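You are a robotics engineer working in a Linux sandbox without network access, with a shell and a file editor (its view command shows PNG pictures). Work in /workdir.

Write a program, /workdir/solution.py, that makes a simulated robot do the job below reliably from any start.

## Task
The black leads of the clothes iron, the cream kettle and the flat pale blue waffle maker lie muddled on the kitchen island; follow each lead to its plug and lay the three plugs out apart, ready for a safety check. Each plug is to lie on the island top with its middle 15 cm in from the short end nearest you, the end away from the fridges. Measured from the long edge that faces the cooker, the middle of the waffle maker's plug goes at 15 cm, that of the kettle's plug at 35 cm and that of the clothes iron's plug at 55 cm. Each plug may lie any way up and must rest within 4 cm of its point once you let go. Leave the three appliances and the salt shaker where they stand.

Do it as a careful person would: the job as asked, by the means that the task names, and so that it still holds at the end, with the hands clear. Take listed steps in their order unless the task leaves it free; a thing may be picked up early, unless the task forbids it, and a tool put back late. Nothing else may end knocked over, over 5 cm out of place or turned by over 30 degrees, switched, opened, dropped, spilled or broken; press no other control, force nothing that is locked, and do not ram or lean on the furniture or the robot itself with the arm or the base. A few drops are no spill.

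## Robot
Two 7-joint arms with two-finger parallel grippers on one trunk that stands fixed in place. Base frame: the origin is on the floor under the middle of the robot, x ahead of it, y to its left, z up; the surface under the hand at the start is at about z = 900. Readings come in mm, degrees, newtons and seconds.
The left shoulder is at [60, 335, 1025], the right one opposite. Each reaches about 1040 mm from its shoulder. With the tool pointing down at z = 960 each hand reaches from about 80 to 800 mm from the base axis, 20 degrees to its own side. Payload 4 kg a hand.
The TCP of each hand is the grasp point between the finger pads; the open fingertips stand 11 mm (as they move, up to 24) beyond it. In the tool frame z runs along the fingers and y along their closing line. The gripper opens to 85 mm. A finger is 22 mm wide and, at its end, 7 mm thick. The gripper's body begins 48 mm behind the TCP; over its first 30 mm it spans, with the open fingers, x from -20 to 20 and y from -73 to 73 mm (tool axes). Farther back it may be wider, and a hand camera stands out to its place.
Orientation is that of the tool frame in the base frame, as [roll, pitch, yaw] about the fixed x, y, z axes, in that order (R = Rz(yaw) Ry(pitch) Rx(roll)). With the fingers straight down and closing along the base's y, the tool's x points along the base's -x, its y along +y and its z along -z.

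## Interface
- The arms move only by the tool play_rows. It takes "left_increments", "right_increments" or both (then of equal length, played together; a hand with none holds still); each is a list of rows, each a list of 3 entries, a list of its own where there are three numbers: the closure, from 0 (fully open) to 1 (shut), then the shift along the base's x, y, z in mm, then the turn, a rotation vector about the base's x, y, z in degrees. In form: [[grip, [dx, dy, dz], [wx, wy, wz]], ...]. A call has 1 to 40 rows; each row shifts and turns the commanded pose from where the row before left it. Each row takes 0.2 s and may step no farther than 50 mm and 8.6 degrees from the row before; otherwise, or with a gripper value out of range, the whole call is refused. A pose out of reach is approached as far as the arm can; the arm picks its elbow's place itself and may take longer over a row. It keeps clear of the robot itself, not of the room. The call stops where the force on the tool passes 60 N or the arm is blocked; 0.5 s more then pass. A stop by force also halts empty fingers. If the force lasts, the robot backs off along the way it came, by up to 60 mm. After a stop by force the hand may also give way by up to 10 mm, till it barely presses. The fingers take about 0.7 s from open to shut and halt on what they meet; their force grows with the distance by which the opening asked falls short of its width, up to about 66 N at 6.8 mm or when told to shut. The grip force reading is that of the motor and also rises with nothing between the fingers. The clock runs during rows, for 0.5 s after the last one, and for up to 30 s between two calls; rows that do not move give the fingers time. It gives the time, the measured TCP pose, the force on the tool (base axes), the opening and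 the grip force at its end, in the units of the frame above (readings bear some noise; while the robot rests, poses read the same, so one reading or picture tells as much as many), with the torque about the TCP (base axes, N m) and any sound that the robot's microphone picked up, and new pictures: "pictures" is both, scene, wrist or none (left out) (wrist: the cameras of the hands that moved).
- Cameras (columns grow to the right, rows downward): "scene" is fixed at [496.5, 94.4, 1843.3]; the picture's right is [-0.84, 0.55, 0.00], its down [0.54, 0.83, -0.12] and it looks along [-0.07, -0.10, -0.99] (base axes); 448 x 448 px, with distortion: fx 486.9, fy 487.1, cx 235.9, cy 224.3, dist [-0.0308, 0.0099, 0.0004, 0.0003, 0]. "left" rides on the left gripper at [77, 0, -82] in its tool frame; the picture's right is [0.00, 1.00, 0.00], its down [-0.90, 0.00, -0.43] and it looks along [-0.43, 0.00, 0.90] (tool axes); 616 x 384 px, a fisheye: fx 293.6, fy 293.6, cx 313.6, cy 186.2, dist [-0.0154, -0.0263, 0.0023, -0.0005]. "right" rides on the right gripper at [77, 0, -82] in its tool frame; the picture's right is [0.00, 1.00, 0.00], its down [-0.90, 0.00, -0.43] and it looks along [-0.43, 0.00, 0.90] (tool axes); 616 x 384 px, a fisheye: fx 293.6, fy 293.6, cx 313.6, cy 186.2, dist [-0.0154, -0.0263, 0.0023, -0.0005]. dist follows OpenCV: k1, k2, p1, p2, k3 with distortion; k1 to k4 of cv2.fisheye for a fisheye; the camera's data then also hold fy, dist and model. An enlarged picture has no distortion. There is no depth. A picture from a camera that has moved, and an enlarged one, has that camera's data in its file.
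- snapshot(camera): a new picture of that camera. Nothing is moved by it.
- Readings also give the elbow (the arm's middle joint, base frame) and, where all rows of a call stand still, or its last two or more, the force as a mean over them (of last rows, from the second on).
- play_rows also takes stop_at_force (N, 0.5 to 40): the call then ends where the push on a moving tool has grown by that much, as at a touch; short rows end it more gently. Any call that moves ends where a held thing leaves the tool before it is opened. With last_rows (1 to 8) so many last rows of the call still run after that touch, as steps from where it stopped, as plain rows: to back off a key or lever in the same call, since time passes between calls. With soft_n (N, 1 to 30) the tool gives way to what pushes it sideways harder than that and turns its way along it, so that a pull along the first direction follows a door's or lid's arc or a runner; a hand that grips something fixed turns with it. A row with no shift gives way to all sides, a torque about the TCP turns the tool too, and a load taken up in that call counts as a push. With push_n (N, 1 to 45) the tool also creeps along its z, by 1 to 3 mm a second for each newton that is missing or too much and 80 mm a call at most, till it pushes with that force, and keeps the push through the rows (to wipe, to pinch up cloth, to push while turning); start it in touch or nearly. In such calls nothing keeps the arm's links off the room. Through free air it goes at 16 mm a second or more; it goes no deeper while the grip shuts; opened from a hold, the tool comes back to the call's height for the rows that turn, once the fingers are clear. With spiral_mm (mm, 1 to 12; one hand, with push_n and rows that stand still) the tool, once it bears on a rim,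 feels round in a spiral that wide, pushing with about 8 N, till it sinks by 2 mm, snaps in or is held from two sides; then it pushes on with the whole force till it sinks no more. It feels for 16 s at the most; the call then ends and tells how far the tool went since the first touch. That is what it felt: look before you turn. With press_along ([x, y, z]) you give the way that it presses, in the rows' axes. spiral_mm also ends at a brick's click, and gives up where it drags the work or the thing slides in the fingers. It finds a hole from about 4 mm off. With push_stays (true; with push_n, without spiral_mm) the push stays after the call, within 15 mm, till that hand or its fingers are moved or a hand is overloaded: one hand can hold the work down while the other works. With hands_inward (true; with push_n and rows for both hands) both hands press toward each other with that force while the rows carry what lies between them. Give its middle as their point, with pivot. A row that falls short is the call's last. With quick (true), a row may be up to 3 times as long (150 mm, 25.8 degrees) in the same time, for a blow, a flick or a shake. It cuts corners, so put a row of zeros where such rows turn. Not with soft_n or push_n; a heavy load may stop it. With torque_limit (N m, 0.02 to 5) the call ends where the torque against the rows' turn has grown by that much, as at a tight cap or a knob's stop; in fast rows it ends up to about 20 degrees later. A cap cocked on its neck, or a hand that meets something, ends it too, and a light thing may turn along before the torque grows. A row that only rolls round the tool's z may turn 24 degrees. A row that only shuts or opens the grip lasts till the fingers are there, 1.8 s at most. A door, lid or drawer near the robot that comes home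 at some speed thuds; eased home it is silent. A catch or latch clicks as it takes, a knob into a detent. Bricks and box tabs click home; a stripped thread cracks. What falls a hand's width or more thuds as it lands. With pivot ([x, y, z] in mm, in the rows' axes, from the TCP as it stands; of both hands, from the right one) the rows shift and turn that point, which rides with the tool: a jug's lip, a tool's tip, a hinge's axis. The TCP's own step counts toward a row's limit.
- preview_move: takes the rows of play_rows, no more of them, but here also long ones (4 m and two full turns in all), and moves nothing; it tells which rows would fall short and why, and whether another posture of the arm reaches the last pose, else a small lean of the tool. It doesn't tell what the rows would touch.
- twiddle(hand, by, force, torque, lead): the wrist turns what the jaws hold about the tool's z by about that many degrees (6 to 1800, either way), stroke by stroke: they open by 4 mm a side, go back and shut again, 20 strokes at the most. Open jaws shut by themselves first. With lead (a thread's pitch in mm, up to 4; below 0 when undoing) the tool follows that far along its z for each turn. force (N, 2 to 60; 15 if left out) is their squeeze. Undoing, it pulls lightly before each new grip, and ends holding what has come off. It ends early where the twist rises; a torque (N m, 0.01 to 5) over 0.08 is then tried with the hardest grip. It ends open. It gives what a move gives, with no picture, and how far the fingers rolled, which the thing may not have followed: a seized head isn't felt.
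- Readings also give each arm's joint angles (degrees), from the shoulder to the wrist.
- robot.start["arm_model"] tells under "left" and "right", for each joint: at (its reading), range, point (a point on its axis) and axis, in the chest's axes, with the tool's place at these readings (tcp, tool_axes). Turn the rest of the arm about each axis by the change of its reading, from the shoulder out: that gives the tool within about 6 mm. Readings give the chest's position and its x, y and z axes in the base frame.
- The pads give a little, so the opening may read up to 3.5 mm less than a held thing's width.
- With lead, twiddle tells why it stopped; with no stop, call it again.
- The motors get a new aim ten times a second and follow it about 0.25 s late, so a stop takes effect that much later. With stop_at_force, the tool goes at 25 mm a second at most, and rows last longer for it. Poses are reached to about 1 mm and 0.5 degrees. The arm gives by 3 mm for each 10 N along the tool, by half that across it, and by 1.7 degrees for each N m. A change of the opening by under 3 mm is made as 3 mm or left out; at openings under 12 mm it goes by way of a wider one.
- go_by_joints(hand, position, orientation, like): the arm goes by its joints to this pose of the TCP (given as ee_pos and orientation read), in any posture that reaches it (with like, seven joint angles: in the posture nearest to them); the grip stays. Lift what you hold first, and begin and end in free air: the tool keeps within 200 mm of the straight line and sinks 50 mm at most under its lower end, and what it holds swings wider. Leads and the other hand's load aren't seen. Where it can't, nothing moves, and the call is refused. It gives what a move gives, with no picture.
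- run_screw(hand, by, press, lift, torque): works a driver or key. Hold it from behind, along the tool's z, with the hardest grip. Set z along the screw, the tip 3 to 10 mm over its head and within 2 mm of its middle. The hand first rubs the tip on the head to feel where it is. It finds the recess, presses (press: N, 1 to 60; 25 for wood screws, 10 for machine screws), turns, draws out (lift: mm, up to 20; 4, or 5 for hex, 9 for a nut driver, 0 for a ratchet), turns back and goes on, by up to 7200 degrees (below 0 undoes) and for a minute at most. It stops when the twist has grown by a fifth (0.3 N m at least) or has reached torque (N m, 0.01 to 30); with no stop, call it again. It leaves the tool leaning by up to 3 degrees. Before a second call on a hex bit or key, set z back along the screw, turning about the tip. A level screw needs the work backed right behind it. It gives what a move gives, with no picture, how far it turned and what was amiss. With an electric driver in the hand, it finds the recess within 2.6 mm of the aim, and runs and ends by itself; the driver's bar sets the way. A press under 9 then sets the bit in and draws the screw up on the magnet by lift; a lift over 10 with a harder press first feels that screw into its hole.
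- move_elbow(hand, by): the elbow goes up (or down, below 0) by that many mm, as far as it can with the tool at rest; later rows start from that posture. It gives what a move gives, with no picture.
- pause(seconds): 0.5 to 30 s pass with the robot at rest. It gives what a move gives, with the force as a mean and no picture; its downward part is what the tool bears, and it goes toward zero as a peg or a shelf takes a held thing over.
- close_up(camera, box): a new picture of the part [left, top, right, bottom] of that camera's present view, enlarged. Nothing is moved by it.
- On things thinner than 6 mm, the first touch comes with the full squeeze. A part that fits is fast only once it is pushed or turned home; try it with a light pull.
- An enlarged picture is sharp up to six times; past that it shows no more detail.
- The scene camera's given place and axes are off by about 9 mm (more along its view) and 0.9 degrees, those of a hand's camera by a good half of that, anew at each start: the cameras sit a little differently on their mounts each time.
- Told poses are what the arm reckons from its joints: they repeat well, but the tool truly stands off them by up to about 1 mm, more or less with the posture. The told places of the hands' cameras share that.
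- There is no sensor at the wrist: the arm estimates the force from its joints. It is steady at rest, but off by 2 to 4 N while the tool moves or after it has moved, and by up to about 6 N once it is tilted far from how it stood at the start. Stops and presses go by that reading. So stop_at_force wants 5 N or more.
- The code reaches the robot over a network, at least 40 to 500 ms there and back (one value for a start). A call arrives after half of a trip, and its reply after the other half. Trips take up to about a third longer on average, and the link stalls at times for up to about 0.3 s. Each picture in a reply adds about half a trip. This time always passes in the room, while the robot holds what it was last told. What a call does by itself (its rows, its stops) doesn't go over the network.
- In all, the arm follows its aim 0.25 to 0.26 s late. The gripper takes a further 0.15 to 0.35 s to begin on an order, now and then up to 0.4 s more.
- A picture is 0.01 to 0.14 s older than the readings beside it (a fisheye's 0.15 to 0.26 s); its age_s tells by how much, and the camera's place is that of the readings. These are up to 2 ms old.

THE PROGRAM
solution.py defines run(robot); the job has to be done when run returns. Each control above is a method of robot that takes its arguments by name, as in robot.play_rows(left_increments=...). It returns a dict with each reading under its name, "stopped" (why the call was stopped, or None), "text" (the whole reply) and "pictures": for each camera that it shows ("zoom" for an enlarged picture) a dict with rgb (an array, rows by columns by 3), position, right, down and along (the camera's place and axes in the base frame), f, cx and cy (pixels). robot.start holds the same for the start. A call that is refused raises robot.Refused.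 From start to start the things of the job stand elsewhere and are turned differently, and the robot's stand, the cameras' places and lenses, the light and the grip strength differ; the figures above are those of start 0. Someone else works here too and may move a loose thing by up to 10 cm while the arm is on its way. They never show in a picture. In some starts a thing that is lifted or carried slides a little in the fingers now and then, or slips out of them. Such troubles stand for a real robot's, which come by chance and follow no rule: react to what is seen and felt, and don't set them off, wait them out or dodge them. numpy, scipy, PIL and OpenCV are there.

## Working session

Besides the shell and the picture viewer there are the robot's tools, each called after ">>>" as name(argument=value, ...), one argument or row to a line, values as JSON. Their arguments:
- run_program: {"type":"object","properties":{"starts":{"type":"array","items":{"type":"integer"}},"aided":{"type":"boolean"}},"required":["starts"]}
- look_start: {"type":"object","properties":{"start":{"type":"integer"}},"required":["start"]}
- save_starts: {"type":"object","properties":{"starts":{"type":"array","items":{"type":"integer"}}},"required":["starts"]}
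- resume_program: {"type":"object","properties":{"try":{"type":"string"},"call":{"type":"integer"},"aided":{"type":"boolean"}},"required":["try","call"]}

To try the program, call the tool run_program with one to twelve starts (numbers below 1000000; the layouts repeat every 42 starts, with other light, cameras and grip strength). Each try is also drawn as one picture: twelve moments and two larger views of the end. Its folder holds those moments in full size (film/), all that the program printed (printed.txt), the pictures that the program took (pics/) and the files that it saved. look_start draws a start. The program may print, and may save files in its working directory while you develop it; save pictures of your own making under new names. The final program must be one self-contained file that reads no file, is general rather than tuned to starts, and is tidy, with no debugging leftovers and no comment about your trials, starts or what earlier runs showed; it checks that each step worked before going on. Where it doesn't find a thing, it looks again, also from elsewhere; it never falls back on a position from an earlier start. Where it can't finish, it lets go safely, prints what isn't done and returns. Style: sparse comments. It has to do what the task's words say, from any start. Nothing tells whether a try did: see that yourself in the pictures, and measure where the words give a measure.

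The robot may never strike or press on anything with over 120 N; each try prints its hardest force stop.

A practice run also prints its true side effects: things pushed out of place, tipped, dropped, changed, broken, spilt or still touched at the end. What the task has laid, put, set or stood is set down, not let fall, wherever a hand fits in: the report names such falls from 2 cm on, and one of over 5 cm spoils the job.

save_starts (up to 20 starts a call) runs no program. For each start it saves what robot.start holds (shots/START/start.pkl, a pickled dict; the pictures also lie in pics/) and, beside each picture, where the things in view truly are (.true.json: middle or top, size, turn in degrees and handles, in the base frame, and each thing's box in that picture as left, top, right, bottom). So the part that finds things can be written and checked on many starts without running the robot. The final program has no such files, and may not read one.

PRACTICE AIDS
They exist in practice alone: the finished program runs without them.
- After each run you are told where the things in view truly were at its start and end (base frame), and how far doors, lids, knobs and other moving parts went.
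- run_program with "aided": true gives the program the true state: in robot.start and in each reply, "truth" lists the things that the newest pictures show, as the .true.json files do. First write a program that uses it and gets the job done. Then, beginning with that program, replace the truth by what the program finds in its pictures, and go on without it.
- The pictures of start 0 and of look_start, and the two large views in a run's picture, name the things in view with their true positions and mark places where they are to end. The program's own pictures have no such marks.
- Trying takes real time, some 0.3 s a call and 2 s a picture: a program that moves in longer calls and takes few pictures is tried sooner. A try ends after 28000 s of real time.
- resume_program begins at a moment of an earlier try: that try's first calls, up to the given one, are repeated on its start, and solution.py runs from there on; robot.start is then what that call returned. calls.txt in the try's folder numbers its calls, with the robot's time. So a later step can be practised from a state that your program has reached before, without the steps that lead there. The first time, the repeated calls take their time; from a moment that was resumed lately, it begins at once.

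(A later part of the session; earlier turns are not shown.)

View /workdir/view/a.png

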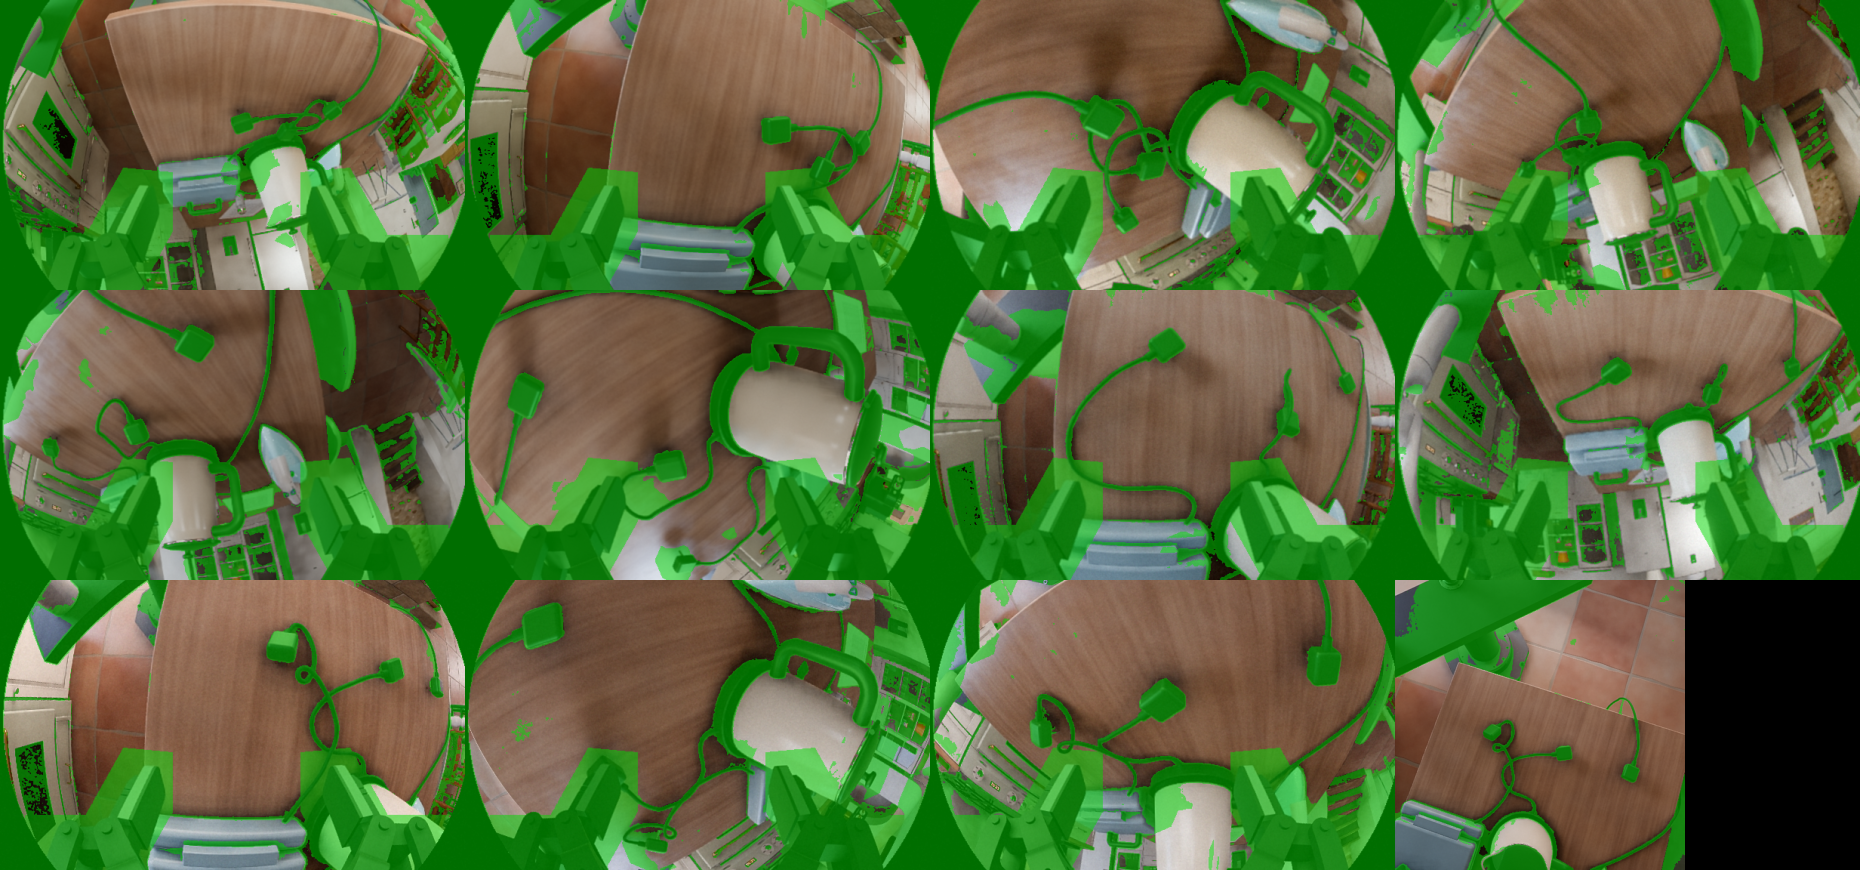

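```bash
cd /workdir; ls; ls dev; wc -l dev/*.py | tail -60; ls runs | tail -40
```

```text
dev
pics
runs
shots
solution.py
start0
view
aided1.py
aided2.py
arms.py
build.py
cache.py
common.py
data.py
dbg.py
feat.py
fin.py
job.py
l2.py
lab.py
leads.py
lg.sh
list.py
mk.py
mont.py
old010.py
optview.py
plan.py
prep.py
re1.py
room.py
sheet.py
sv.py
t1.py
t10.py
t11.py
t12.py
t13.py
t14.py
t15.py
t16.py
t2.py
t20.py
t21.py
t22.py
t23.py
t24.py
t25.py
t26.py
t27.py
t28.py
t29.py
t3.py
t30.py
t4.py
t5.py
t6.py
t7.py
t8.py
t9.py
train.py
vision.py
zs.py
   151 dev/aided1.py
   162 dev/aided2.py
   132 dev/arms.py
    13 dev/build.py
    17 dev/cache.py
    14 dev/common.py
    16 dev/data.py
    83 dev/dbg.py
    36 dev/feat.py
    10 dev/fin.py
   285 dev/job.py
     4 dev/l2.py
    62 dev/lab.py
   210 dev/leads.py
    12 dev/list.py
    14 dev/mk.py
    11 dev/mont.py
  1245 dev/old010.py
    47 dev/optview.py
   215 dev/plan.py
    12 dev/prep.py
    30 dev/re1.py
    84 dev/room.py
    14 dev/sheet.py
    41 dev/sv.py
    18 dev/t1.py
    24 dev/t10.py
    37 dev/t11.py
    10 dev/t12.py
     8 dev/t13.py
    12 dev/t14.py
    20 dev/t15.py
    11 dev/t16.py
    15 dev/t2.py
    19 dev/t20.py
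     8 dev/t21.py
    16 dev/t22.py
    15 dev/t23.py
     9 dev/t24.py
    15 dev/t25.py
    10 dev/t26.py
    18 dev/t27.py
    11 dev/t28.py
     6 dev/t29.py
    17 dev/t3.py
     7 dev/t30.py
    27 dev/t4.py
    16 dev/t5.py
    13 dev/t6.py
    30 dev/t7.py
    14 dev/t8.py
    20 dev/t9.py
    17 dev/train.py
   273 dev/vision.py
    13 dev/zs.py
  3649 total
004_start20
005_start0
006_start0
007_start0
007_start1
008_start22
008_start23
008_start24
008_start26
008_start29
008_start32
008_start38
008_start4
009_start0
009_start22
009_start23
009_start29
010_start1
010_start10
010_start11
010_start12
010_start2
010_start3
010_start4
010_start5
010_start6
010_start7
010_start8
010_start9
011_start13
011_start14
011_start15
011_start16
011_start17
011_start18
011_start5
011_start6
```

```bash
cd /workdir/dev; cat vision.py | cut -c1-220
```

```text
import collections
import copy
import itertools

import cv2
import numpy as np
from scipy import ndimage, optimize, spatial
from scipy.spatial.transform import Rotation

log = print  #dbg
TOP = 900.0
LEAD_RADIUS = 3.5
KETTLE_HEIGHT = 245.0
FINGER = np.array([(85, 42), (150, 36), (200, 125), (280, 125), (280, 220), (140, 220), (85, 120)])
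# Tells black plastic from wood and shadow: in each row, the weights of eight features of a pixel, a bias and a sign.
BLACKNESS = np.array([(1.59, 0.92, -3.19, -2.17, 0.19, -1.05, -4.12, 0.30, -0.10, -1),
                      (-0.42, 1.08, 0.04, -0.72, -1.84, 0.49, -0.47, -3.62, 2.67, 1),
                      (-0.59, -2.81, 4.44, -3.57, 5.57, 3.61, -4.01, 3.23, -0.48, 1),
                      (-3.06, -1.56, 1.38, -1.09, 2.62, -0.21, -0.19, 1.73, -1.30, 1),
                      (-2.61, -3.76, -5.53, 0.75, -4.48, 8.93, -0.54, -4.03, 4.45, -1),
                      (5.42, -4.15, -6.84, 0.85, -0.99, 2.10, -5.93, 1.01, 4.76, -1),
                      (-7.68, -5.70, 24.58, 10.47, 10.10, 14.12, -4.03, -2.23, -0.86, -1),
                      (4.10, -2.49, 7.42, -4.23, 6.57, -0.39, 0.02, -1.40, -3.01, 1)], np.float32)
BLACK_FROM = 0.22


def turn(degrees):
    return Rotation.from_rotvec(degrees, degrees=True).as_matrix()


def dot(a, b):
    return np.einsum("...i,...i", a, b)


def norm(v):
    return np.sqrt(dot(v, v))


def unit(v):
    return v / (norm(v)[..., None] + 1e-12)


def disc(radius):
    return cv2.getStructuringElement(cv2.MORPH_ELLIPSE, (2 * radius + 1, 2 * radius + 1))


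def blur(image, sigma):
    return cv2.GaussianBlur(image, (0, 0), sigma)


def kettle_radius(height):
    return 81 - 0.09 * height


def lookup(image, x, y, outside):
    return ndimage.map_coordinates(image, [y, x], order=1, cval=outside, output=np.float32)


class View:
    """A picture with its camera, and the outline of all that is black in it."""

    def __init__(self, picture, camera, mounts):
        self.picture, self.camera, self.mounts = picture, camera, mounts
        self.rgb = picture["rgb"]
        self.nudge = np.zeros(6)
        self.place()
        self._classify()

    def place(self):
        told = Rotation.from_matrix([self.picture[k] for k in ("right", "down", "along")]).as_matrix()
        error = self.mounts[self.camera] + self.nudge
        self.eye = np.asarray(self.picture["position"]) + error[:3] @ told
        self.axes = turn(error[3:]).T @ told

    def pixel(self, points):
        """Column, row and millimetres per pixel."""
        p = self.picture
        x, y, z = np.moveaxis((points - self.eye) @ self.axes.T, -1, 0)
        r = np.hypot(x, y) + 1e-9
        if p.get("model") == "fisheye":
            k, t = p["dist"], np.arctan2(r, z).clip(max=1.3)
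            s = t * t
            gain, far = t * (1 + s * (k[0] + s * (k[1] + s * (k[2] + s * k[3])))) / r, np.hypot(r, z)
        else:
            k, far = p.get("dist", (0, 0)), z.clip(min=1)
            s = ((r / far) ** 2).clip(max=1)
            gain = (1 + s * (k[0] + s * k[1])) / far
        return p["cx"] + p["f"] * gain * x, p["cy"] + p.get("fy", p["f"]) * gain * y, far / p["f"]

    def _classify(self):
        """Colours are judged against the wood, so that light and colour cast drop out."""
        rgb = self.rgb.astype(np.float32)
        soft = blur(rgb, 0.8)
        wood = (soft[..., 0] - soft[..., 2] > 0.25 * soft[..., 0]) & (soft[..., 0] > 45)
        wood.flat[0] = True
        usual = np.median(soft[wood], 0)
        r, g, b = cv2.split(np.log((soft + 3) / (usual + 3)))
        self.blue = (g - r > 0.33) & (g > -0.5)
        self.wood = (b - r < 0.3) & (g > -0.9)
        self.cream = (b > 0.45) & (b - r > 0.25) & (g - r < 0.36)
        pale, glare = (b - r > 0.22) & (g > -0.25), (b - r > 0.53) & (g - r < 0.42)
        weight = wood.astype(np.float32)
        around = (blur(rgb * weight[..., None], 9) + 1e-3 * usual) / (blur(weight, 9)[..., None] + 1e-3)
        r, g, b = cv2.split(np.log(blur(rgb, 0.6) / around + 0.08))
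        red, green, blue = cv2.split(np.log(soft / usual + 0.08))
        ground = cv2.morphologyEx(g, cv2.MORPH_CLOSE, disc(9))
        features = np.dstack([g, b - r, g - r, green, blue - red, cv2.erode(g, disc(2)), cv2.dilate(g, disc(2)), ground, np.ones_like(g)])
        blackness = (features @ BLACKNESS[:, :-1].T).clip(min=0) @ BLACKNESS[:, -1] - BLACK_FROM
        blackness = np.maximum(blackness, 10 * np.minimum(ground - g - 0.4, ground - 0.2))
        self.open = np.ones(g.shape, np.uint8)
        if self.picture.get("model") == "fisheye":
            for side in (-1, 1):
                cv2.fillPoly(self.open, [np.int32(FINGER * (side, 1) + (self.picture["cx"], self.picture["cy"]))], 0)
        self.black = (blackness > 0) * self.open
        # A plug's glossy face may mirror a lamp: a small pale patch, or glare, beside a thick black one.
        per_mm = self.picture["f"] / (self.eye[2] - TOP)
        _, labels, stats, _ = cv2.connectedComponentsWithStats(pale.astype(np.uint8))
        thin = cv2.distanceTransform(self.black, cv2.DIST_L2, 3) < 7 * per_mm
        near = cv2.distanceTransform(thin.astype(np.uint8), cv2.DIST_L2, 3) < 30 * per_mm
        small = stats[:, cv2.CC_STAT_AREA] < (50 * per_mm) ** 2
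        blackness[small[labels] | glare & near | (self.open == 0)] = 3
        mask = np.pad(cv2.resize(blackness, None, fx=2, fy=2, interpolation=cv2.INTER_CUBIC) > 0, 40, constant_values=1).astype(np.uint8)
        inside, outside = (cv2.distanceTransform(m, cv2.DIST_L2, 5) for m in (mask, 1 - mask))
        self.outline = blur(inside - outside, 0.8) / 2

    def shows(self, kind, points):
        x, y, _ = self.pixel(points)
        return lookup(getattr(self, kind), x, y, 0.0)

    def behind(self, kettle, points):
        ray = self.eye - points
        ray = ray * ((TOP + KETTLE_HEIGHT - points[..., 2:]) / ray[..., 2:]).clip(0, 1)
        along = (dot(kettle - points[..., :2], ray[..., :2]) / (dot(ray[..., :2], ray[..., :2]) + 1e-9)).clip(0, 1)
        nearest = points + ray * along[..., None]
        return (along > 0) & (norm(nearest[..., :2] - kettle) < kettle_radius(nearest[..., 2] - TOP) + 3)

    def within(self, points, kettle=None):
        """How far (mm) points lie inside the outline; what the view can't see counts as inside."""
        x, y, scale = self.pixel(points)
        depth = lookup(self.outline, 2 * x + 40.5, 2 * y + 40.5, 20.0) * scale
        return depth if kettle is None else np.where(self.behind(kettle, points), 20.0, depth)

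    def on_plane(self, x, y, z):
        """Points at height z behind pixels of an enlarged picture."""
        p = self.picture
        rays = np.stack([(x - p["cx"]) / p["f"], (y - p["cy"]) / p["f"], np.ones_like(x)], -1) @ self.axes
        return self.eye + rays * ((z - self.eye[2]) / rays[..., 2])[..., None]


def calibrate(views, overview, wanted, kettle, first):
    """Shift and turn the cameras until the leads' centre lines agree in all views."""
    mounts = overview.mounts
    ridge = overview.outline[40:-40, 40:-40]
    y, x = np.nonzero((ridge > 0.5) & (ridge > cv2.dilate(ridge, disc(2)) - 0.15) & (cv2.dilate(ridge, disc(14)) < ridge + 1))
    x, y = x / 2 - 0.25, y / 2 - 0.25
    seeds = overview.on_plane(x, y, TOP + 10)
    keep = wanted(seeds) & (overview.within(seeds) < LEAD_RADIUS + 1.5)
    keep = np.flatnonzero(keep)[np.unique(seeds[keep, :2] // 6, axis=0, return_index=True)[1]]
    if len(keep) < 30:
        return None
    x, y = x[keep], y[keep]
    hands = [v for v in views if v.camera != "scene"]

    def best_heights(tolerance, heights, shift=0.0):
        points = overview.on_plane(x[:, None], y[:, None], TOP + heights) + shift
        misses = sum(np.log1p(((LEAD_RADIUS - v.within(points)).clip(0, 25) / tolerance) ** 2) for v in hands)
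        return points[np.arange(len(x)), misses.argmin(1)], misses.min(1)

    if first:
        shifts = [np.array([a, b, 0.0]) for a in range(-36, 37, 6) for b in range(-36, 37, 6)]
        shift = min(shifts, key=lambda s: best_heights(7.0, np.array([4.0, 14, 26]), s)[1].sum())
        mounts["scene"][:3] += overview.axes @ shift
    names = list(mounts)
    size = 6 * (len(names) + len(views))
    spread = np.concatenate([np.array([3.5, 3.5, 6, 0.35, 0.35, 0.35]) * (2 if n == "scene" else 1) for n in names]
                            + [np.repeat([0.4, 0.06] if v.camera != "scene" else [0.01, 0.01], 3) for v in views])
    if not first:
        spread[:6 * len(names)] /= 20
    error = np.concatenate([mounts[n] for n in names] + [v.nudge for v in views])
    prior = np.zeros(size) if first else error.copy()
    for view in views:
        view.place()
    for tolerance in (6, 4, 2.5, 1.5, 1, 1) if first else (1.5, 1):
        points, misses = best_heights(tolerance, np.arange(-6.0, 70, 1.5))
        points = points[misses <= np.percentile(misses, 85)]
        for _ in range(5):
            by_point = np.zeros((len(points), len(views), 3))
            by_camera = np.zeros((len(points), len(views), size))
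            residual = np.zeros((len(points), len(views)))
            for i, view in enumerate(views):
                around = view.within(points[:, None] + 0.3 * np.vstack([np.zeros(3), np.eye(3), -np.eye(3)]), kettle)
                slope, ray = (around[:, 1:4] - around[:, 4:]) / 0.6, unit(points - view.eye)
                slope -= ray * (slope * ray).sum(1, keepdims=True)
                miss = (LEAD_RADIUS - 1.2 - around[:, 0]).clip(min=0) + 0.8 * norm(slope)
                weight = (around[:, 0] < LEAD_RADIUS + 0.8) * (norm(slope) < 2) / np.hypot(tolerance, miss)
                residual[:, i], by_point[:, i] = weight * miss, weight[:, None] * unit(slope)
                lever = np.hstack([by_point[:, i] @ view.axes.T,
                                   np.radians(np.cross(points - view.eye, by_point[:, i])) @ view.axes.T])
                for block in (names.index(view.camera), len(names) + i):
                    by_camera[:, i, 6 * block:6 * block + 6] = -lever
            inverse = np.linalg.inv(by_point.transpose(0, 2, 1) @ by_point + np.eye(3) * 0.02 / tolerance ** 2)
            solve = inverse @ by_point.transpose(0, 2, 1)
            free = by_camera - by_point @ (solve @ by_camera)
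            matrix = np.einsum("kvi,kvj->ij", free, by_camera, optimize=True) + np.diag(spread ** -2.0)
            pull = np.einsum("kvi,kv->i", free, residual) + (prior - error) / spread ** 2
            step = np.linalg.solve(matrix, pull)
            points = points + (solve @ (residual - by_camera @ step)[..., None])[..., 0]
            error += step
            for owner, values in zip([mounts[n] for n in names] + [v.nudge for v in views], error.reshape(-1, 6)):
                owner[:] = values
            for view in views:
                view.place()
    return float(np.median(np.min([v.within(points, kettle) for v in views], 0)))


class Hull:
    """How deep each point near the island top lies inside the black outlines of all views."""

    CELL = 2.0
    LOW = np.array([-40.0, -40.0, -6.0])
    SHAPE = (124, 196, 44)

    def __init__(self, views, island, kettle):
        self.views, self.island, self.kettle = views, island, kettle
        self.grid = np.full(2 * np.array(self.SHAPE), -4.0, np.float32)
        slab = np.indices((4, *self.SHAPE[1:])).reshape(3, -1).T
        for start in range(0, self.SHAPE[0], 4):
            coarse = slab + (start, 0, 0)
            near = coarse[self.measure(self.LOW + self.CELL * (2 * coarse + 0.5), -4.5) > -4.5]
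            fine = (2 * near[:, None] + np.indices((2, 2, 2)).reshape(3, -1).T).reshape(-1, 3)
            self.grid[tuple(fine.T)] = self.measure(self.LOW + self.CELL * fine, -4.0).clip(min=-4)

    def measure(self, points, floor=-30.0):
        """One view alone counts for little, as a highlight may break a lead's outline in it."""
        world = self.island.to_base(points.reshape(-1, 3))
        least, second = np.full((2, len(world)), 20.0)
        live = np.arange(len(world))
        for view in self.views:
            depth = view.within(world[live], self.kettle)
            second[live] = np.minimum(second[live], np.maximum(least[live], depth))
            least[live] = np.minimum(least[live], depth)
            live = live[second[live] > floor]
        depth = np.maximum((least + second) / 2, np.minimum(second - 1.5, 1.0) + 0.15 * least.clip(max=0))
        return np.where(second > floor, depth, floor).reshape(points.shape[:-1])

    def witnesses(self, points):
        """In how many views the points lie near a black outline, not hidden or lost in a wide black patch."""
        world = self.island.to_base(points)
        return sum(view.within(world, self.kettle) < 19 for view in self.views)

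    def at(self, points):
        index = np.moveaxis((points - self.LOW) / self.CELL, -1, 0)
        return ndimage.map_coordinates(self.grid, index.reshape(3, -1), order=1, cval=-4.0).reshape(index.shape[1:])

    def cells(self, least):
        index = np.argwhere(self.grid >= least)
        return self.LOW + self.CELL * index, self.grid[tuple(index.T)]


class Island:
    """Axes at the near corner: u in from the short end, v in from the cooker's edge, z up."""

    def __init__(self, corner, heading):
        self.origin, self.heading = np.array([*corner, TOP]), heading
        self.axes = turn([0, 0, heading]).T

    def to_base(self, points):
        return self.origin + np.asarray(points) @ self.axes

    def from_base(self, points):
        return (points - self.origin) @ self.axes.T
```

```bash
cd /workdir/dev; cat room.py leads.py arms.py
```

```text
from vision import *


def colours(view, points):
    """Colours at the points; NaN where they are out of the picture."""
    x, y, _ = view.pixel(points)
    return np.stack([lookup(view.rgb[..., k], x, y, np.nan) for k in range(3)], -1)


def find_island(views, guess, reach, swing):
    """The short end and the cooker's edge are the innermost long, straight lines on the top."""
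    offsets = np.arange(-reach - 4, reach + 101, 2.0)

    def edge(frame, across, stretch):
        points = np.zeros((len(offsets), len(stretch), 3))
        points[..., across], points[..., 1 - across] = offsets[:, None], stretch
        contrast = []
        for view in views:
            colour = np.log(colours(view, frame.to_base(points)) + 20)
            contrast.append(np.tanh((norm(colour[2:] - colour[:-2]) / 0.16) ** 2))
        contrast = np.hstack(contrast)
        line = np.nansum(contrast, 1) / (np.isfinite(contrast).sum(1) + 10)
        score = [line[i] - 0.8 * line[i + 6:i + 48].max() for i in range(reach + 2)]
        best = np.argmax(score)
        near = slice(max(best - 3, 0), best + 4)
        weight = (line[near] - 0.7 * line[best]).clip(min=0) + 1e-9
        return offsets[1:][near] @ weight / weight.sum(), score[best], line[best]

    found = []
    for heading in guess.heading + np.linspace(-swing, swing, 41 if swing > 5 else 13):
        frame = Island(guess.origin[:2], heading)
        u, end, a = edge(frame, 0, np.arange(60.0, 640, 8))
        v, side, b = edge(frame, 1, u + np.arange(10.0, 380, 6))
        found.append((end + side + a + b, min(end, side), Island(frame.to_base([u, v, 0])[:2], heading)))
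    return max(found, key=lambda f: f[0])[1:]


def circle(count):
    angles = np.linspace(0, 2 * np.pi, count, endpoint=False)
    return np.column_stack([np.cos(angles), np.sin(angles), np.zeros(count)])


def grid(*axes):
    return np.stack(np.meshgrid(*axes, indexing="ij"), -1).astype(float)


def find_kettle(views, guess, reach):
    """The axis of the circle along which the cream body meets the black base, and how plain that is."""
    centre, ring = np.array([*guess, TOP]), circle(36)
    for reach, step, band in ((reach, 6, 8), (8, 1, 4)):
        centres = centre + grid(*[np.arange(-reach, reach + 1, step)] * 2, [0]).reshape(-1, 3)
        score = np.zeros(len(centres))
        for view in views:
            facing = ring[ring @ unit(view.eye - centre) > -0.15]
            cream = view.shows("cream", centres[:, None] + (78 - band) * facing + (0, 0, 30 + band))
            score += (cream * view.shows("black", centres[:, None] + (78 + band) * facing + (0, 0, 30 - band))).sum(1)
        centre = centres[score >= 0.97 * score.max()].mean(0)
    return centre[:2], score.max()


def kettle_points(views, kettle):
    """Points on the body, the black handle and the spout opposite it."""
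    ring, heights = circle(36), grid([0], [0], np.arange(10, KETTLE_HEIGHT, 12)).reshape(-1, 1, 3) + (*kettle, TOP)
    grip = heights[8:15] + 125 * ring
    handle = ring[sum(2 * v.shows("black", grip) - v.shows("open", grip) for v in views).sum(0).argmax()]
    parts = [heights + (kettle_radius(heights[..., 2:] - TOP) + 2) * ring, heights[:2] + 90 * ring, heights[-1] + 40 * ring]
    parts += [heights[4:] + r * turn([0, 0, a]) @ handle for r in (100, 120, 140) for a in (-10, 0, 10)]
    parts += [heights[-5:] - r * handle for r in (95, 110)]
    return np.vstack([part.reshape(-1, 3) for part in parts])


def find_blue(views, island, kettle):
    """Points that fill the waffle maker, and the other blue things (the iron)."""
    points = island.to_base(grid(np.arange(100, 560, 5), np.arange(-20, 720, 5), np.arange(15, 130, 10)))
    wood, blue, black = sum(np.array([v.shows(kind, points) for kind in ("wood", "blue", "black")]) * ~v.behind(kettle, points)
                            for v in views)
    bluish = (blue - (0.4 * black).clip(min=1.5))[..., :3].sum(2, keepdims=True) > 0
    solid = np.logical_and.accumulate(wood < 1.3, 2) & bluish
    labels, _ = ndimage.label(ndimage.binary_opening(solid[..., 2] & (norm(points[:, :, 0, :2] - kettle) > 95)))
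    areas = 25 * np.bincount(labels[labels > 0], minlength=1)
    if areas.max() < 16000:
        return None
    largest = labels == areas.argmax()
    return points[solid & largest[..., None]], points[solid & ((areas > 3500)[labels] & ~largest)[..., None]]
from room import *

WIDTH = 700.0
BODY = np.array([18.0, 20.0, 11.5])
SLEEVE = np.array([0.0, -33.0, 1.0])
BALLS = np.array([(13 * x, 15 * y, 7 * z, 5.0 - 0.6 * (abs(x) + abs(y))) for x in (-1, 0, 1) for y in (-1, 0, 1) for z in (-1, 1)]
                 + [(0, y, 1, 3.4) for y in (-22, -24, -26, -28, -30)] + [(0, -34, 1, 1.5)])
BESIDE = np.array([(24 * x, y, z) for x in (-1, 1) for y in (-12, 12) for z in (0, 8)] + [(x, 26, 4) for x in (-12, 0, 12)]
                  + [(16 * x, -28, 4) for x in (-1, 1)] + [(14 * x, y, 22) for x in (-1, 1) for y in (-15, 15)])
STEP = 5.0
WAFFLE, KETTLE, IRON = range(3)
LENGTHS = (430.0, 320.0)


class Plug:
    """The body's centre and axes: x across, the sleeve along -y, z along the pins."""

    def __init__(self, centre, axes, misfit):
        self.centre, self.axes, self.misfit = centre, axes, misfit
        self.lead, self.traced = None, False

    def points(self, local):
        return self.centre + local @ self.axes.T

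    def curve(self):
        """The lead from its far end to the plug's centre."""
        return np.vstack([self.lead[::2][::-1], self.centre])

    def distance(self, points):
        return norm((np.abs((points - self.centre) @ self.axes) - BODY).clip(min=0))


def fit_plug(hull, centre):
    """Distinct poses in which body and sleeve lie within the outlines, the best first."""
    angles = [(roll, pitch, yaw) for roll in (0, -45, 45, 90) for pitch in range(-75, 90, 25) for yaw in range(0, 360, 20)]
    axes = Rotation.from_euler("yxz", angles, degrees=True).as_matrix()
    centres = np.tile(centre, (len(axes), 1))
    for keep, steps in ((200, 3), (60, 6), (60, 12)):
        for _ in range(steps):
            levers = BALLS[:, :3] @ axes.transpose(0, 2, 1)
            depth = hull.at((centres[:, None] + levers)[:, :, None] + np.vstack([np.zeros(3), np.eye(3)]) * 0.7)
            miss = (BALLS[:, 3] + 0.6 - depth[..., 0]).clip(min=0)
            slope = (depth[..., 1:] - depth[..., :1]) / 0.7 * (miss > 0)[..., None]
            rows = np.concatenate([slope, np.radians(np.cross(levers, slope))], -1)
            across = rows.transpose(0, 2, 1)
            step = np.linalg.solve(across @ rows + np.diag([1, 1, 1, 0.1, 0.1, 0.1]), across @ miss[..., None])[..., 0]
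            centres, axes = centres + step[:, :3], turn(step[:, 3:]) @ axes
        misfit = (miss ** 2).sum(1)
        best = np.argsort(misfit)[:keep]
        centres, axes, misfit = centres[best], axes[best], misfit[best]
    axes[axes[:, 2, 2] < 0] *= (-1, 1, -1)
    blur = (hull.at(centres[:, None] + BESIDE @ axes.transpose(0, 2, 1)) / 4 + 0.5).clip(0, 1).mean(1)
    misfit += 300 * blur ** 2 + 30 * (1 - axes[:, 2, 2])
    poses = []
    for i in np.argsort(misfit):
        if misfit[i] < 1.3 * misfit.min() + 25 and all(axes[i, :, 1] @ pose.axes[:, 1] < 0.85 for pose in poses):
            poses.append(Plug(centres[i], axes[i], misfit[i]))
    return poses[:4]


def find_plugs(hull, clear):
    points, depth = hull.cells(6.0)
    keep = (clear(points) > 12) & (points[:, 2] > 8) & (points[:, 2] < 70)
    points, depth = points[keep], depth[keep]
    keep = hull.witnesses(points) >= 4
    points, depth = points[keep], depth[keep]
    found = []
    for _ in range(12):
        if not len(points):
            break
        peak = points[depth.argmax()]
        poses = fit_plug(hull, points[(norm(points - peak) < 14) & (depth > depth.max() - 2.5)].mean(0))
        if poses[0].misfit < 190 and clear(poses[0].centre) > 10 and all(norm(poses[0].centre - other[0].centre) > 8 for other in found):
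            found.append(poses)
        keep = (norm(points - peak) > 14) & (poses[0].distance(points) > 4)
        points, depth = points[keep], depth[keep]
    return sorted(found, key=lambda poses: poses[0].misfit)[:5]


class Tracer:
    """Follows the leads from the plugs through the hull, and picks the set that explains most of what is seen."""

    TURNS = np.vstack([np.zeros((1, 3))] + [np.tan(np.radians(a)) * circle(n) for a, n in ((8, 6), (18, 8), (33, 8))])[:, :2]

    def __init__(self, hull, kettle, waffle, solid):
        self.hull, self.kettle, self.solid = hull, kettle, spatial.cKDTree(solid)
        self.waffle = spatial.cKDTree(waffle[waffle[:, 2] < waffle[:, 2].min() + 1, :2])
        self.plugs = find_plugs(hull, self.clear)
        self.cores = [poses[0] for poses in self.plugs if poses[0].misfit < self.plugs[0][0].misfit + 55]
        crest = (hull.grid > 0.3) & (hull.grid > ndimage.maximum_filter(hull.grid, 3) - 0.5)
        points = hull.LOW + hull.CELL * np.argwhere(crest & (ndimage.maximum_filter(hull.grid, 7) < 5.5))
        points = points[(self.clear(points) > 2) & (points[:, 2] > -1) & (hull.witnesses(points) >= 4)]
        for plug in self.cores:
            points = points[plug.distance(points) > 6]
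        self.crest = spatial.cKDTree(points)
        marks = np.ones(len(points), bool)
        for i in np.argsort(-hull.at(points)):
            if marks[i]:
                marks[self.crest.query_ball_point(points[i], STEP)] = False
                marks[i] = True
        self.marks = points[marks]
        self.mark_tree, self.nothing = spatial.cKDTree(self.marks), np.zeros(len(self.marks), bool)

    def inland(self, points):
        u, v = points[..., 0], points[..., 1]
        return np.minimum.reduce([u, v, WIDTH - v, self.kettle[0] + 20 - u])

    def clear(self, points):
        """The distance from the appliances and from the rim of the place where the plugs lie."""
        kettle = norm(points[..., :2] - self.kettle) - np.where(points[..., 2] < 26, 90, kettle_radius(points[..., 2]))
        solid = self.solid.query(points, distance_upper_bound=40)[0] - 20 * (points[..., 0] > self.kettle[0] - 45)
        return np.minimum.reduce([self.inland(points), kettle, solid])

    def follow(self, paths, heading, cost):
        """Beam search; gives (cost, start, path) for the paths that reach each appliance."""
        start, ends, paths = np.arange(len(paths)), ([], [], []), paths[:, None]
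        for count in range(280):
            side = unit(np.cross(heading, (0.01, 0.02, 1)))
            turns = self.TURNS @ np.stack([side, np.cross(heading, side)], 1)
            parent = np.repeat(np.arange(len(paths)), len(self.TURNS))
            heading, bend = unit(heading[:, None] + turns).reshape(-1, 3), np.arctan(norm(turns)).ravel()
            tip = paths[parent, -1] + STEP * heading
            depth = self.hull.at(tip)
            cost = cost[parent] + 9 * bend ** 2 + 20 * bend ** 4 + 0.25 * (2.2 - depth).clip(min=0) ** 2 + 0.1 * (2.5 - tip[:, 2]).clip(min=0) ** 2
            live = np.flatnonzero((depth > -3.5) & (cost < min(cost.min() + 45, 110 + 0.8 * count)))
            parent, heading, tip, cost = parent[live], heading[live], tip[live], cost[live]
            cost += 0.3 * (self.crest.query(tip, distance_upper_bound=3.0)[0] > 3)
            radius = norm(tip[:, :2] - self.kettle)
            cost += np.minimum(90 - radius, np.maximum(25 - tip[:, 2], kettle_radius(tip[:, 2]) + 2 - radius)).clip(min=0) ** 2 * 0.1
            for plug in self.cores:
                cost += 0.2 * (BODY - np.abs((tip - plug.centre) @ plug.axes)).min(1).clip(min=0) ** 2
            order = np.argsort(cost)
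            state = np.column_stack([tip[order] // 2.5, np.round(heading[order] * 4), start[parent[order]] % 4])
            order = order[np.sort(np.unique(state @ np.sqrt([2, 3, 5, 7, 11, 13, 17]), return_index=True)[1])]
            cell = (tip[order] // 10) @ (1e4, 1e2, 1)
            by_cell = np.argsort(cell, kind="stable")
            rank = np.arange(len(cell)) - np.searchsorted(cell[by_cell], cell[by_cell])
            order = order[np.sort(by_cell[rank < 10])][:500]
            if count > 4:
                order = order[norm(paths[parent[order], :-3] - tip[order, None]).min(1) > 5]
            if not len(order):
                break
            tip, heading, cost, start = tip[order], heading[order], cost[order], start[parent[order]]
            paths = np.concatenate([paths[parent[order]], tip[:, None]], 1)
            inward = (heading[:, :2] * unit(self.kettle - tip[:, :2])).sum(1)
            toward = self.waffle.query((tip + 8 * heading)[:, :2], distance_upper_bound=4)[0]
            arrivals = ((toward < 3.6) & (tip[:, 2] < 50), (radius[order] < 93) & (tip[:, 2] < 20) & (inward > 0.7),
                        (self.inland(tip) < 0) & (count > 5))
            odd = [10 * np.log1p(((STEP * (count + 2) - length) / 20) ** 2) for length in LENGTHS]
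            askew = 30 * (1 - inward) + 0.04 * (tip[:, 2] - 11) ** 2 + (0.02 * (tip[:, 1] - self.kettle[1]) ** 2).clip(max=25)
            extras = (odd[WAFFLE], odd[KETTLE] + askew, 25.0 * (radius[order] < 105))
            for kind, (arrived, total) in enumerate(zip(arrivals, [cost + extra for extra in extras])):
                ends[kind].extend((total[i], start[i], paths[i].copy()) for i in np.flatnonzero(arrived)[:12])
            going = (self.inland(tip) > -12) & (radius[order] > kettle_radius(tip[:, 2]) - 3) & (toward > 3.6)
            if not going.any():
                break
            paths, heading, cost, start = paths[going], heading[going], cost[going], start[going]
        return ends

    def distinct(self, ends):
        """The best paths along different routes, each with the marks that it explains."""
        if not ends:
            return []
        nearest = self.mark_tree.query(np.vstack([end[2] for end in ends]), k=4, distance_upper_bound=4.6)[1]
        covered = np.zeros((len(ends), len(self.marks) + 1), bool)
        covered[np.repeat(np.arange(len(ends)), [len(end[2]) for end in ends])[:, None], nearest] = True
        covered, (cost, start) = covered[:, :-1], np.array([end[:2] for end in ends]).T
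        routes = []
        for worth, apart in ((0.3, 5), (1.2, 5), (0.3, 20), (1.2, 20)):
            score = cost - worth * covered.sum(1)
            for _ in range(7):
                best = score.argmin()
                routes.append(best)
                score[(start == start[best]) & ((covered ^ covered[best]).sum(1) <= apart)] = np.inf
        return [(*ends[i], covered[i]) for i in set(routes)]

    def routes(self, poses):
        """For each appliance, the likely routes from this plug; a straight line stands in where none is found."""
        sleeves = np.array([pose.points(SLEEVE) for pose in poses])
        ends = self.follow(sleeves, np.array([-pose.axes[:, 1] for pose in poses]), np.array([0.4 * pose.misfit for pose in poses]))
        outlets = (self.waffle.data[self.waffle.query(sleeves[0, :2])[1]], self.kettle - (90, 0), (0, sleeves[0, 1]))
        return [self.distinct(found) + [(110 + 0.4 * poses[0].misfit, 0, np.array([sleeves[0], (*outlet, 5)]), self.nothing)]
                for found, outlet in zip(ends, outlets)]

    def solve(self):
        """Every way to name the plugs: (cost, the three plugs, the stretch of lead that only passes through)."""
        options = [self.routes(poses) for poses in self.plugs] + [[[(200.0, 0, None, self.nothing)]] * 3]
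        rim = self.marks[self.inland(self.marks) < 12]
        through = [(0.0, 0, np.zeros((0, 3)), self.nothing)]
        if len(rim):
            ends = self.follow(np.repeat(rim, 16, 0), np.tile(circle(16), (len(rim), 1)), np.zeros(16 * len(rim)))
            through += self.distinct([(cost, 0, path) for cost, _, path in ends[IRON]])
        results = []
        for picks in itertools.product(range(len(options)), repeat=3):
            found = [(self.plugs + [None])[i] for i in picks]
            if any(norm(a[0].centre - b[0].centre) < 22 for a, b in itertools.combinations(filter(None, found), 2)):
                continue
            sets = [options[i][kind] for kind, i in enumerate(picks)] + [through]
            covers = [np.array([route[3] for route in routes], np.float32) for routes in sets]
            index = np.ix_(*[range(len(routes)) for routes in sets])
            total = sum((np.array([route[0] for route in routes]) - 1.5 * cover.sum(1))[i] for routes, cover, i in zip(sets, covers, index))
            for a, b in itertools.combinations(range(4), 2):
                total = total + 2.5 * (covers[a] @ covers[b].T)[index[a], index[b]]
            chosen = [routes[i] for routes, i in zip(sets, np.unravel_index(total.argmin(), total.shape))]
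            plugs = [poses and copy.copy(poses[route[1]]) for poses, route in zip(found, chosen)]
            for plug, route in zip(plugs, chosen):
                if plug:
                    plug.lead, plug.traced = route[2], len(route[2]) > 2
            results.append((float(total.min()), plugs, chosen[3][2]))
        return sorted(results, key=lambda result: result[0])
from leads import *

SIDE = {"left": 1, "right": -1}
DOWN = np.diag([-1.0, 1.0, -1.0])
PARK = {"left": np.array([420.0, 540, 1120, 250, 0, 0]), "right": np.array([420.0, -540, 1120, -75, 0, 0])}
# Balls (x, y, z, radius in tool axes) that cover the fingers, the wrist and the camera.
HAND = np.array([(0, side * y, z, r) for side in (-1, 1) for y, z, r in ((36, 0, 13), (40, -25, 16), (50, -55, 23))]
                + [(0, 0, -75, 32), (0, 0, -115, 45), (0, 0, -160, 48), (0, 0, -220, 48), (0, 0, -300, 55),
                   (77, 0, -82, 27), (50, 0, -110, 25), (58, -28, -165, 28), (58, 28, -165, 28)], float)


def wrap(degrees):
    return (degrees + 180) % 360 - 180


def bearing(v):
    return np.degrees(np.arctan2(v[..., 1], v[..., 0]))


def tool_axes(pose):
    """A pose is x, y, z, the unwrapped yaw, and the lean as a turn about the base's x and y."""
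    flat = np.reshape(pose, (-1, 6))
    return (turn(flat[:, [4, 5, 3]] * (1, 1, 0)) @ turn(flat[:, 3:4] * (0, 0, 1)) @ DOWN).reshape(*pose.shape[:-1], 3, 3)


def shoulder(hand):
    return np.array([60.0, 335 * SIDE[hand], 1025])


def middle_yaw(hand, position):
    return bearing(position - shoulder(hand)) + 180 * SIDE[hand]


def pose_of(hand, position, axes, roll=0.0):
    """The pose with these axes for which the last joint stands nearest to `roll`."""
    pivot = np.cross((0, 0, -1.0), axes[..., 2])
    lean = unit(pivot) * np.degrees(np.arctan2(norm(pivot), -axes[..., 2, 2]))[..., None]
    near = middle_yaw(hand, position) - SIDE[hand] * roll
    yaw = near + wrap(bearing((turn(-lean) @ axes @ DOWN)[..., 0]) - near)
    return np.concatenate([position, yaw[..., None], lean[..., :2]], -1)


def drawn_back(pose, distance):
    return pose - distance * np.concatenate([tool_axes(pose)[..., 2], 0 * pose[..., 3:]], -1)


def strain(hand, pose):
    """0 for poses that the arm takes easily, about 1 at its limits."""
    axes = tool_axes(pose)
    reach = pose[..., :3] - 309.5 * axes[..., 2] - shoulder(hand)
    span, out = norm(reach), unit(reach)
    along = (421 ** 2 - 314 ** 2 + span ** 2) / (2 * span)
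    elbow = along[..., None] * out + np.sqrt((421 ** 2 - along ** 2).clip(min=0))[..., None] * unit((0, 0, 1) - out * out[..., 2:])
    forearm = unit(reach - elbow)
    bend, hinge = np.degrees(np.arccos((forearm * axes[..., 2]).sum(-1))), np.cross(forearm, axes[..., 2])
    near = SIDE[hand] * (middle_yaw(hand, pose[..., :3]) - pose[..., 3])
    roll = np.degrees(np.arctan2((np.cross(hinge, axes[..., 1]) * axes[..., 2]).sum(-1), (hinge * axes[..., 1]).sum(-1)))
    roll = near + wrap(180 + SIDE[hand] * roll - near)
    return np.maximum.reduce([(span - 715) / 15, (bend - 105) / 10, (25 - bend) / 10, (abs(roll) - 155) / 15, 0 * span])


def hand_balls(pose):
    return pose[..., None, :3] + HAND[:, :3] @ np.swapaxes(tool_axes(pose), -1, -2)


def between(poses, count):
    return np.vstack([np.linspace(a, b, count) for a, b in zip(poses, poses[1:])])


def finger_tip(opening):
    """How far the fingertips stand beyond the TCP."""
    return 24 - 13 * (opening / 85) ** 2.2


class Arms:
    def __init__(self, robot):
        self.robot, self.reading = robot, robot.start
        self.closure = {hand: 0.0 for hand in SIDE}

    def pose(self, hand):
        axes = Rotation.from_euler("xyz", self.reading[hand + "_orientation"], degrees=True).as_matrix()
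        return pose_of(hand, np.array(self.reading[hand + "_ee_pos"]), axes, self.reading[hand + "_joint angles"][6])

    def still(self, hand, count):
        return [[self.closure[hand], [0, 0, 0], [0, 0, 0]]] * count

    def rows(self, hand, way, step=45.0, swing=8.0):
        poses = [self.pose(hand)]
        for target in way:
            change = target - poses[-1]
            count = int(np.ceil(max(norm(change[:3]) / step, (abs(change[3]) + norm(change[4:])) / swing, 1e-3 * (len(poses) == 1))))
            poses.extend(np.linspace(poses[-1], target, count + 1)[1:])
        poses = np.array(poses)
        axes = tool_axes(poses)
        turns = Rotation.from_matrix(axes[1:] @ axes[:-1].transpose(0, 2, 1)).as_rotvec(degrees=True)
        return [[self.closure[hand], shift.tolist(), w.tolist()] for shift, w in zip(np.diff(poses[:, :3], axis=0), turns)]

    def play(self, rows, pictures=None, **options):
        """Returns why the rows were stopped, or None."""
        count = max(map(len, rows.values()))
        rows = {hand + "_increments": own + self.still(hand, count - len(own)) for hand, own in rows.items()}
        for i in range(0, count, 40):
            if pictures and i + 40 >= count:
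                options["pictures"] = pictures
            self.reading = self.robot.play_rows(**{name: own[i:i + 40] for name, own in rows.items()}, **options)
            if self.reading["stopped"]:
                log('   stopped', self.reading["stopped"].split(';')[0].replace('the force on the tool changed by as much as was asked', 'F'), [self.reading[h[:-11] + '_force'] for h in rows])  #dbg
                break
        return self.reading["stopped"]

    def move(self, hand, way, step=45.0, swing=8.0, **options):
        return self.play({hand: self.rows(hand, way, step, swing)}, **options)

    def jaws(self, hand, opening):
        self.closure[hand] = float(np.clip(1 - opening / 85, 0, 1))
        self.play({hand: self.still(hand, 2)})
        return self.reading[hand + "_opening"]

    def arrived(self, hand, pose):
        return np.abs(self.pose(hand) - pose).max() < 5

    def unwind(self, hand):
        """The upper arm drifts round its own axis over many moves; this sets it back."""
        joints = self.reading[hand + "_joint angles"]
        if abs(joints[2]) > 65:
            try:
                self.reading = self.robot.go_by_joints(
                    hand=hand, position=self.reading[hand + "_ee_pos"], orientation=self.reading[hand + "_orientation"],
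                    like=[float(bearing(self.pose(hand)[:3] - shoulder(hand))), 14, 0, 80, 0, 86, joints[6]])
            except self.robot.Refused:
                pass
            log('   unwind', hand, np.round(joints), np.round(self.reading[hand + "_joint angles"]))  #dbg
```

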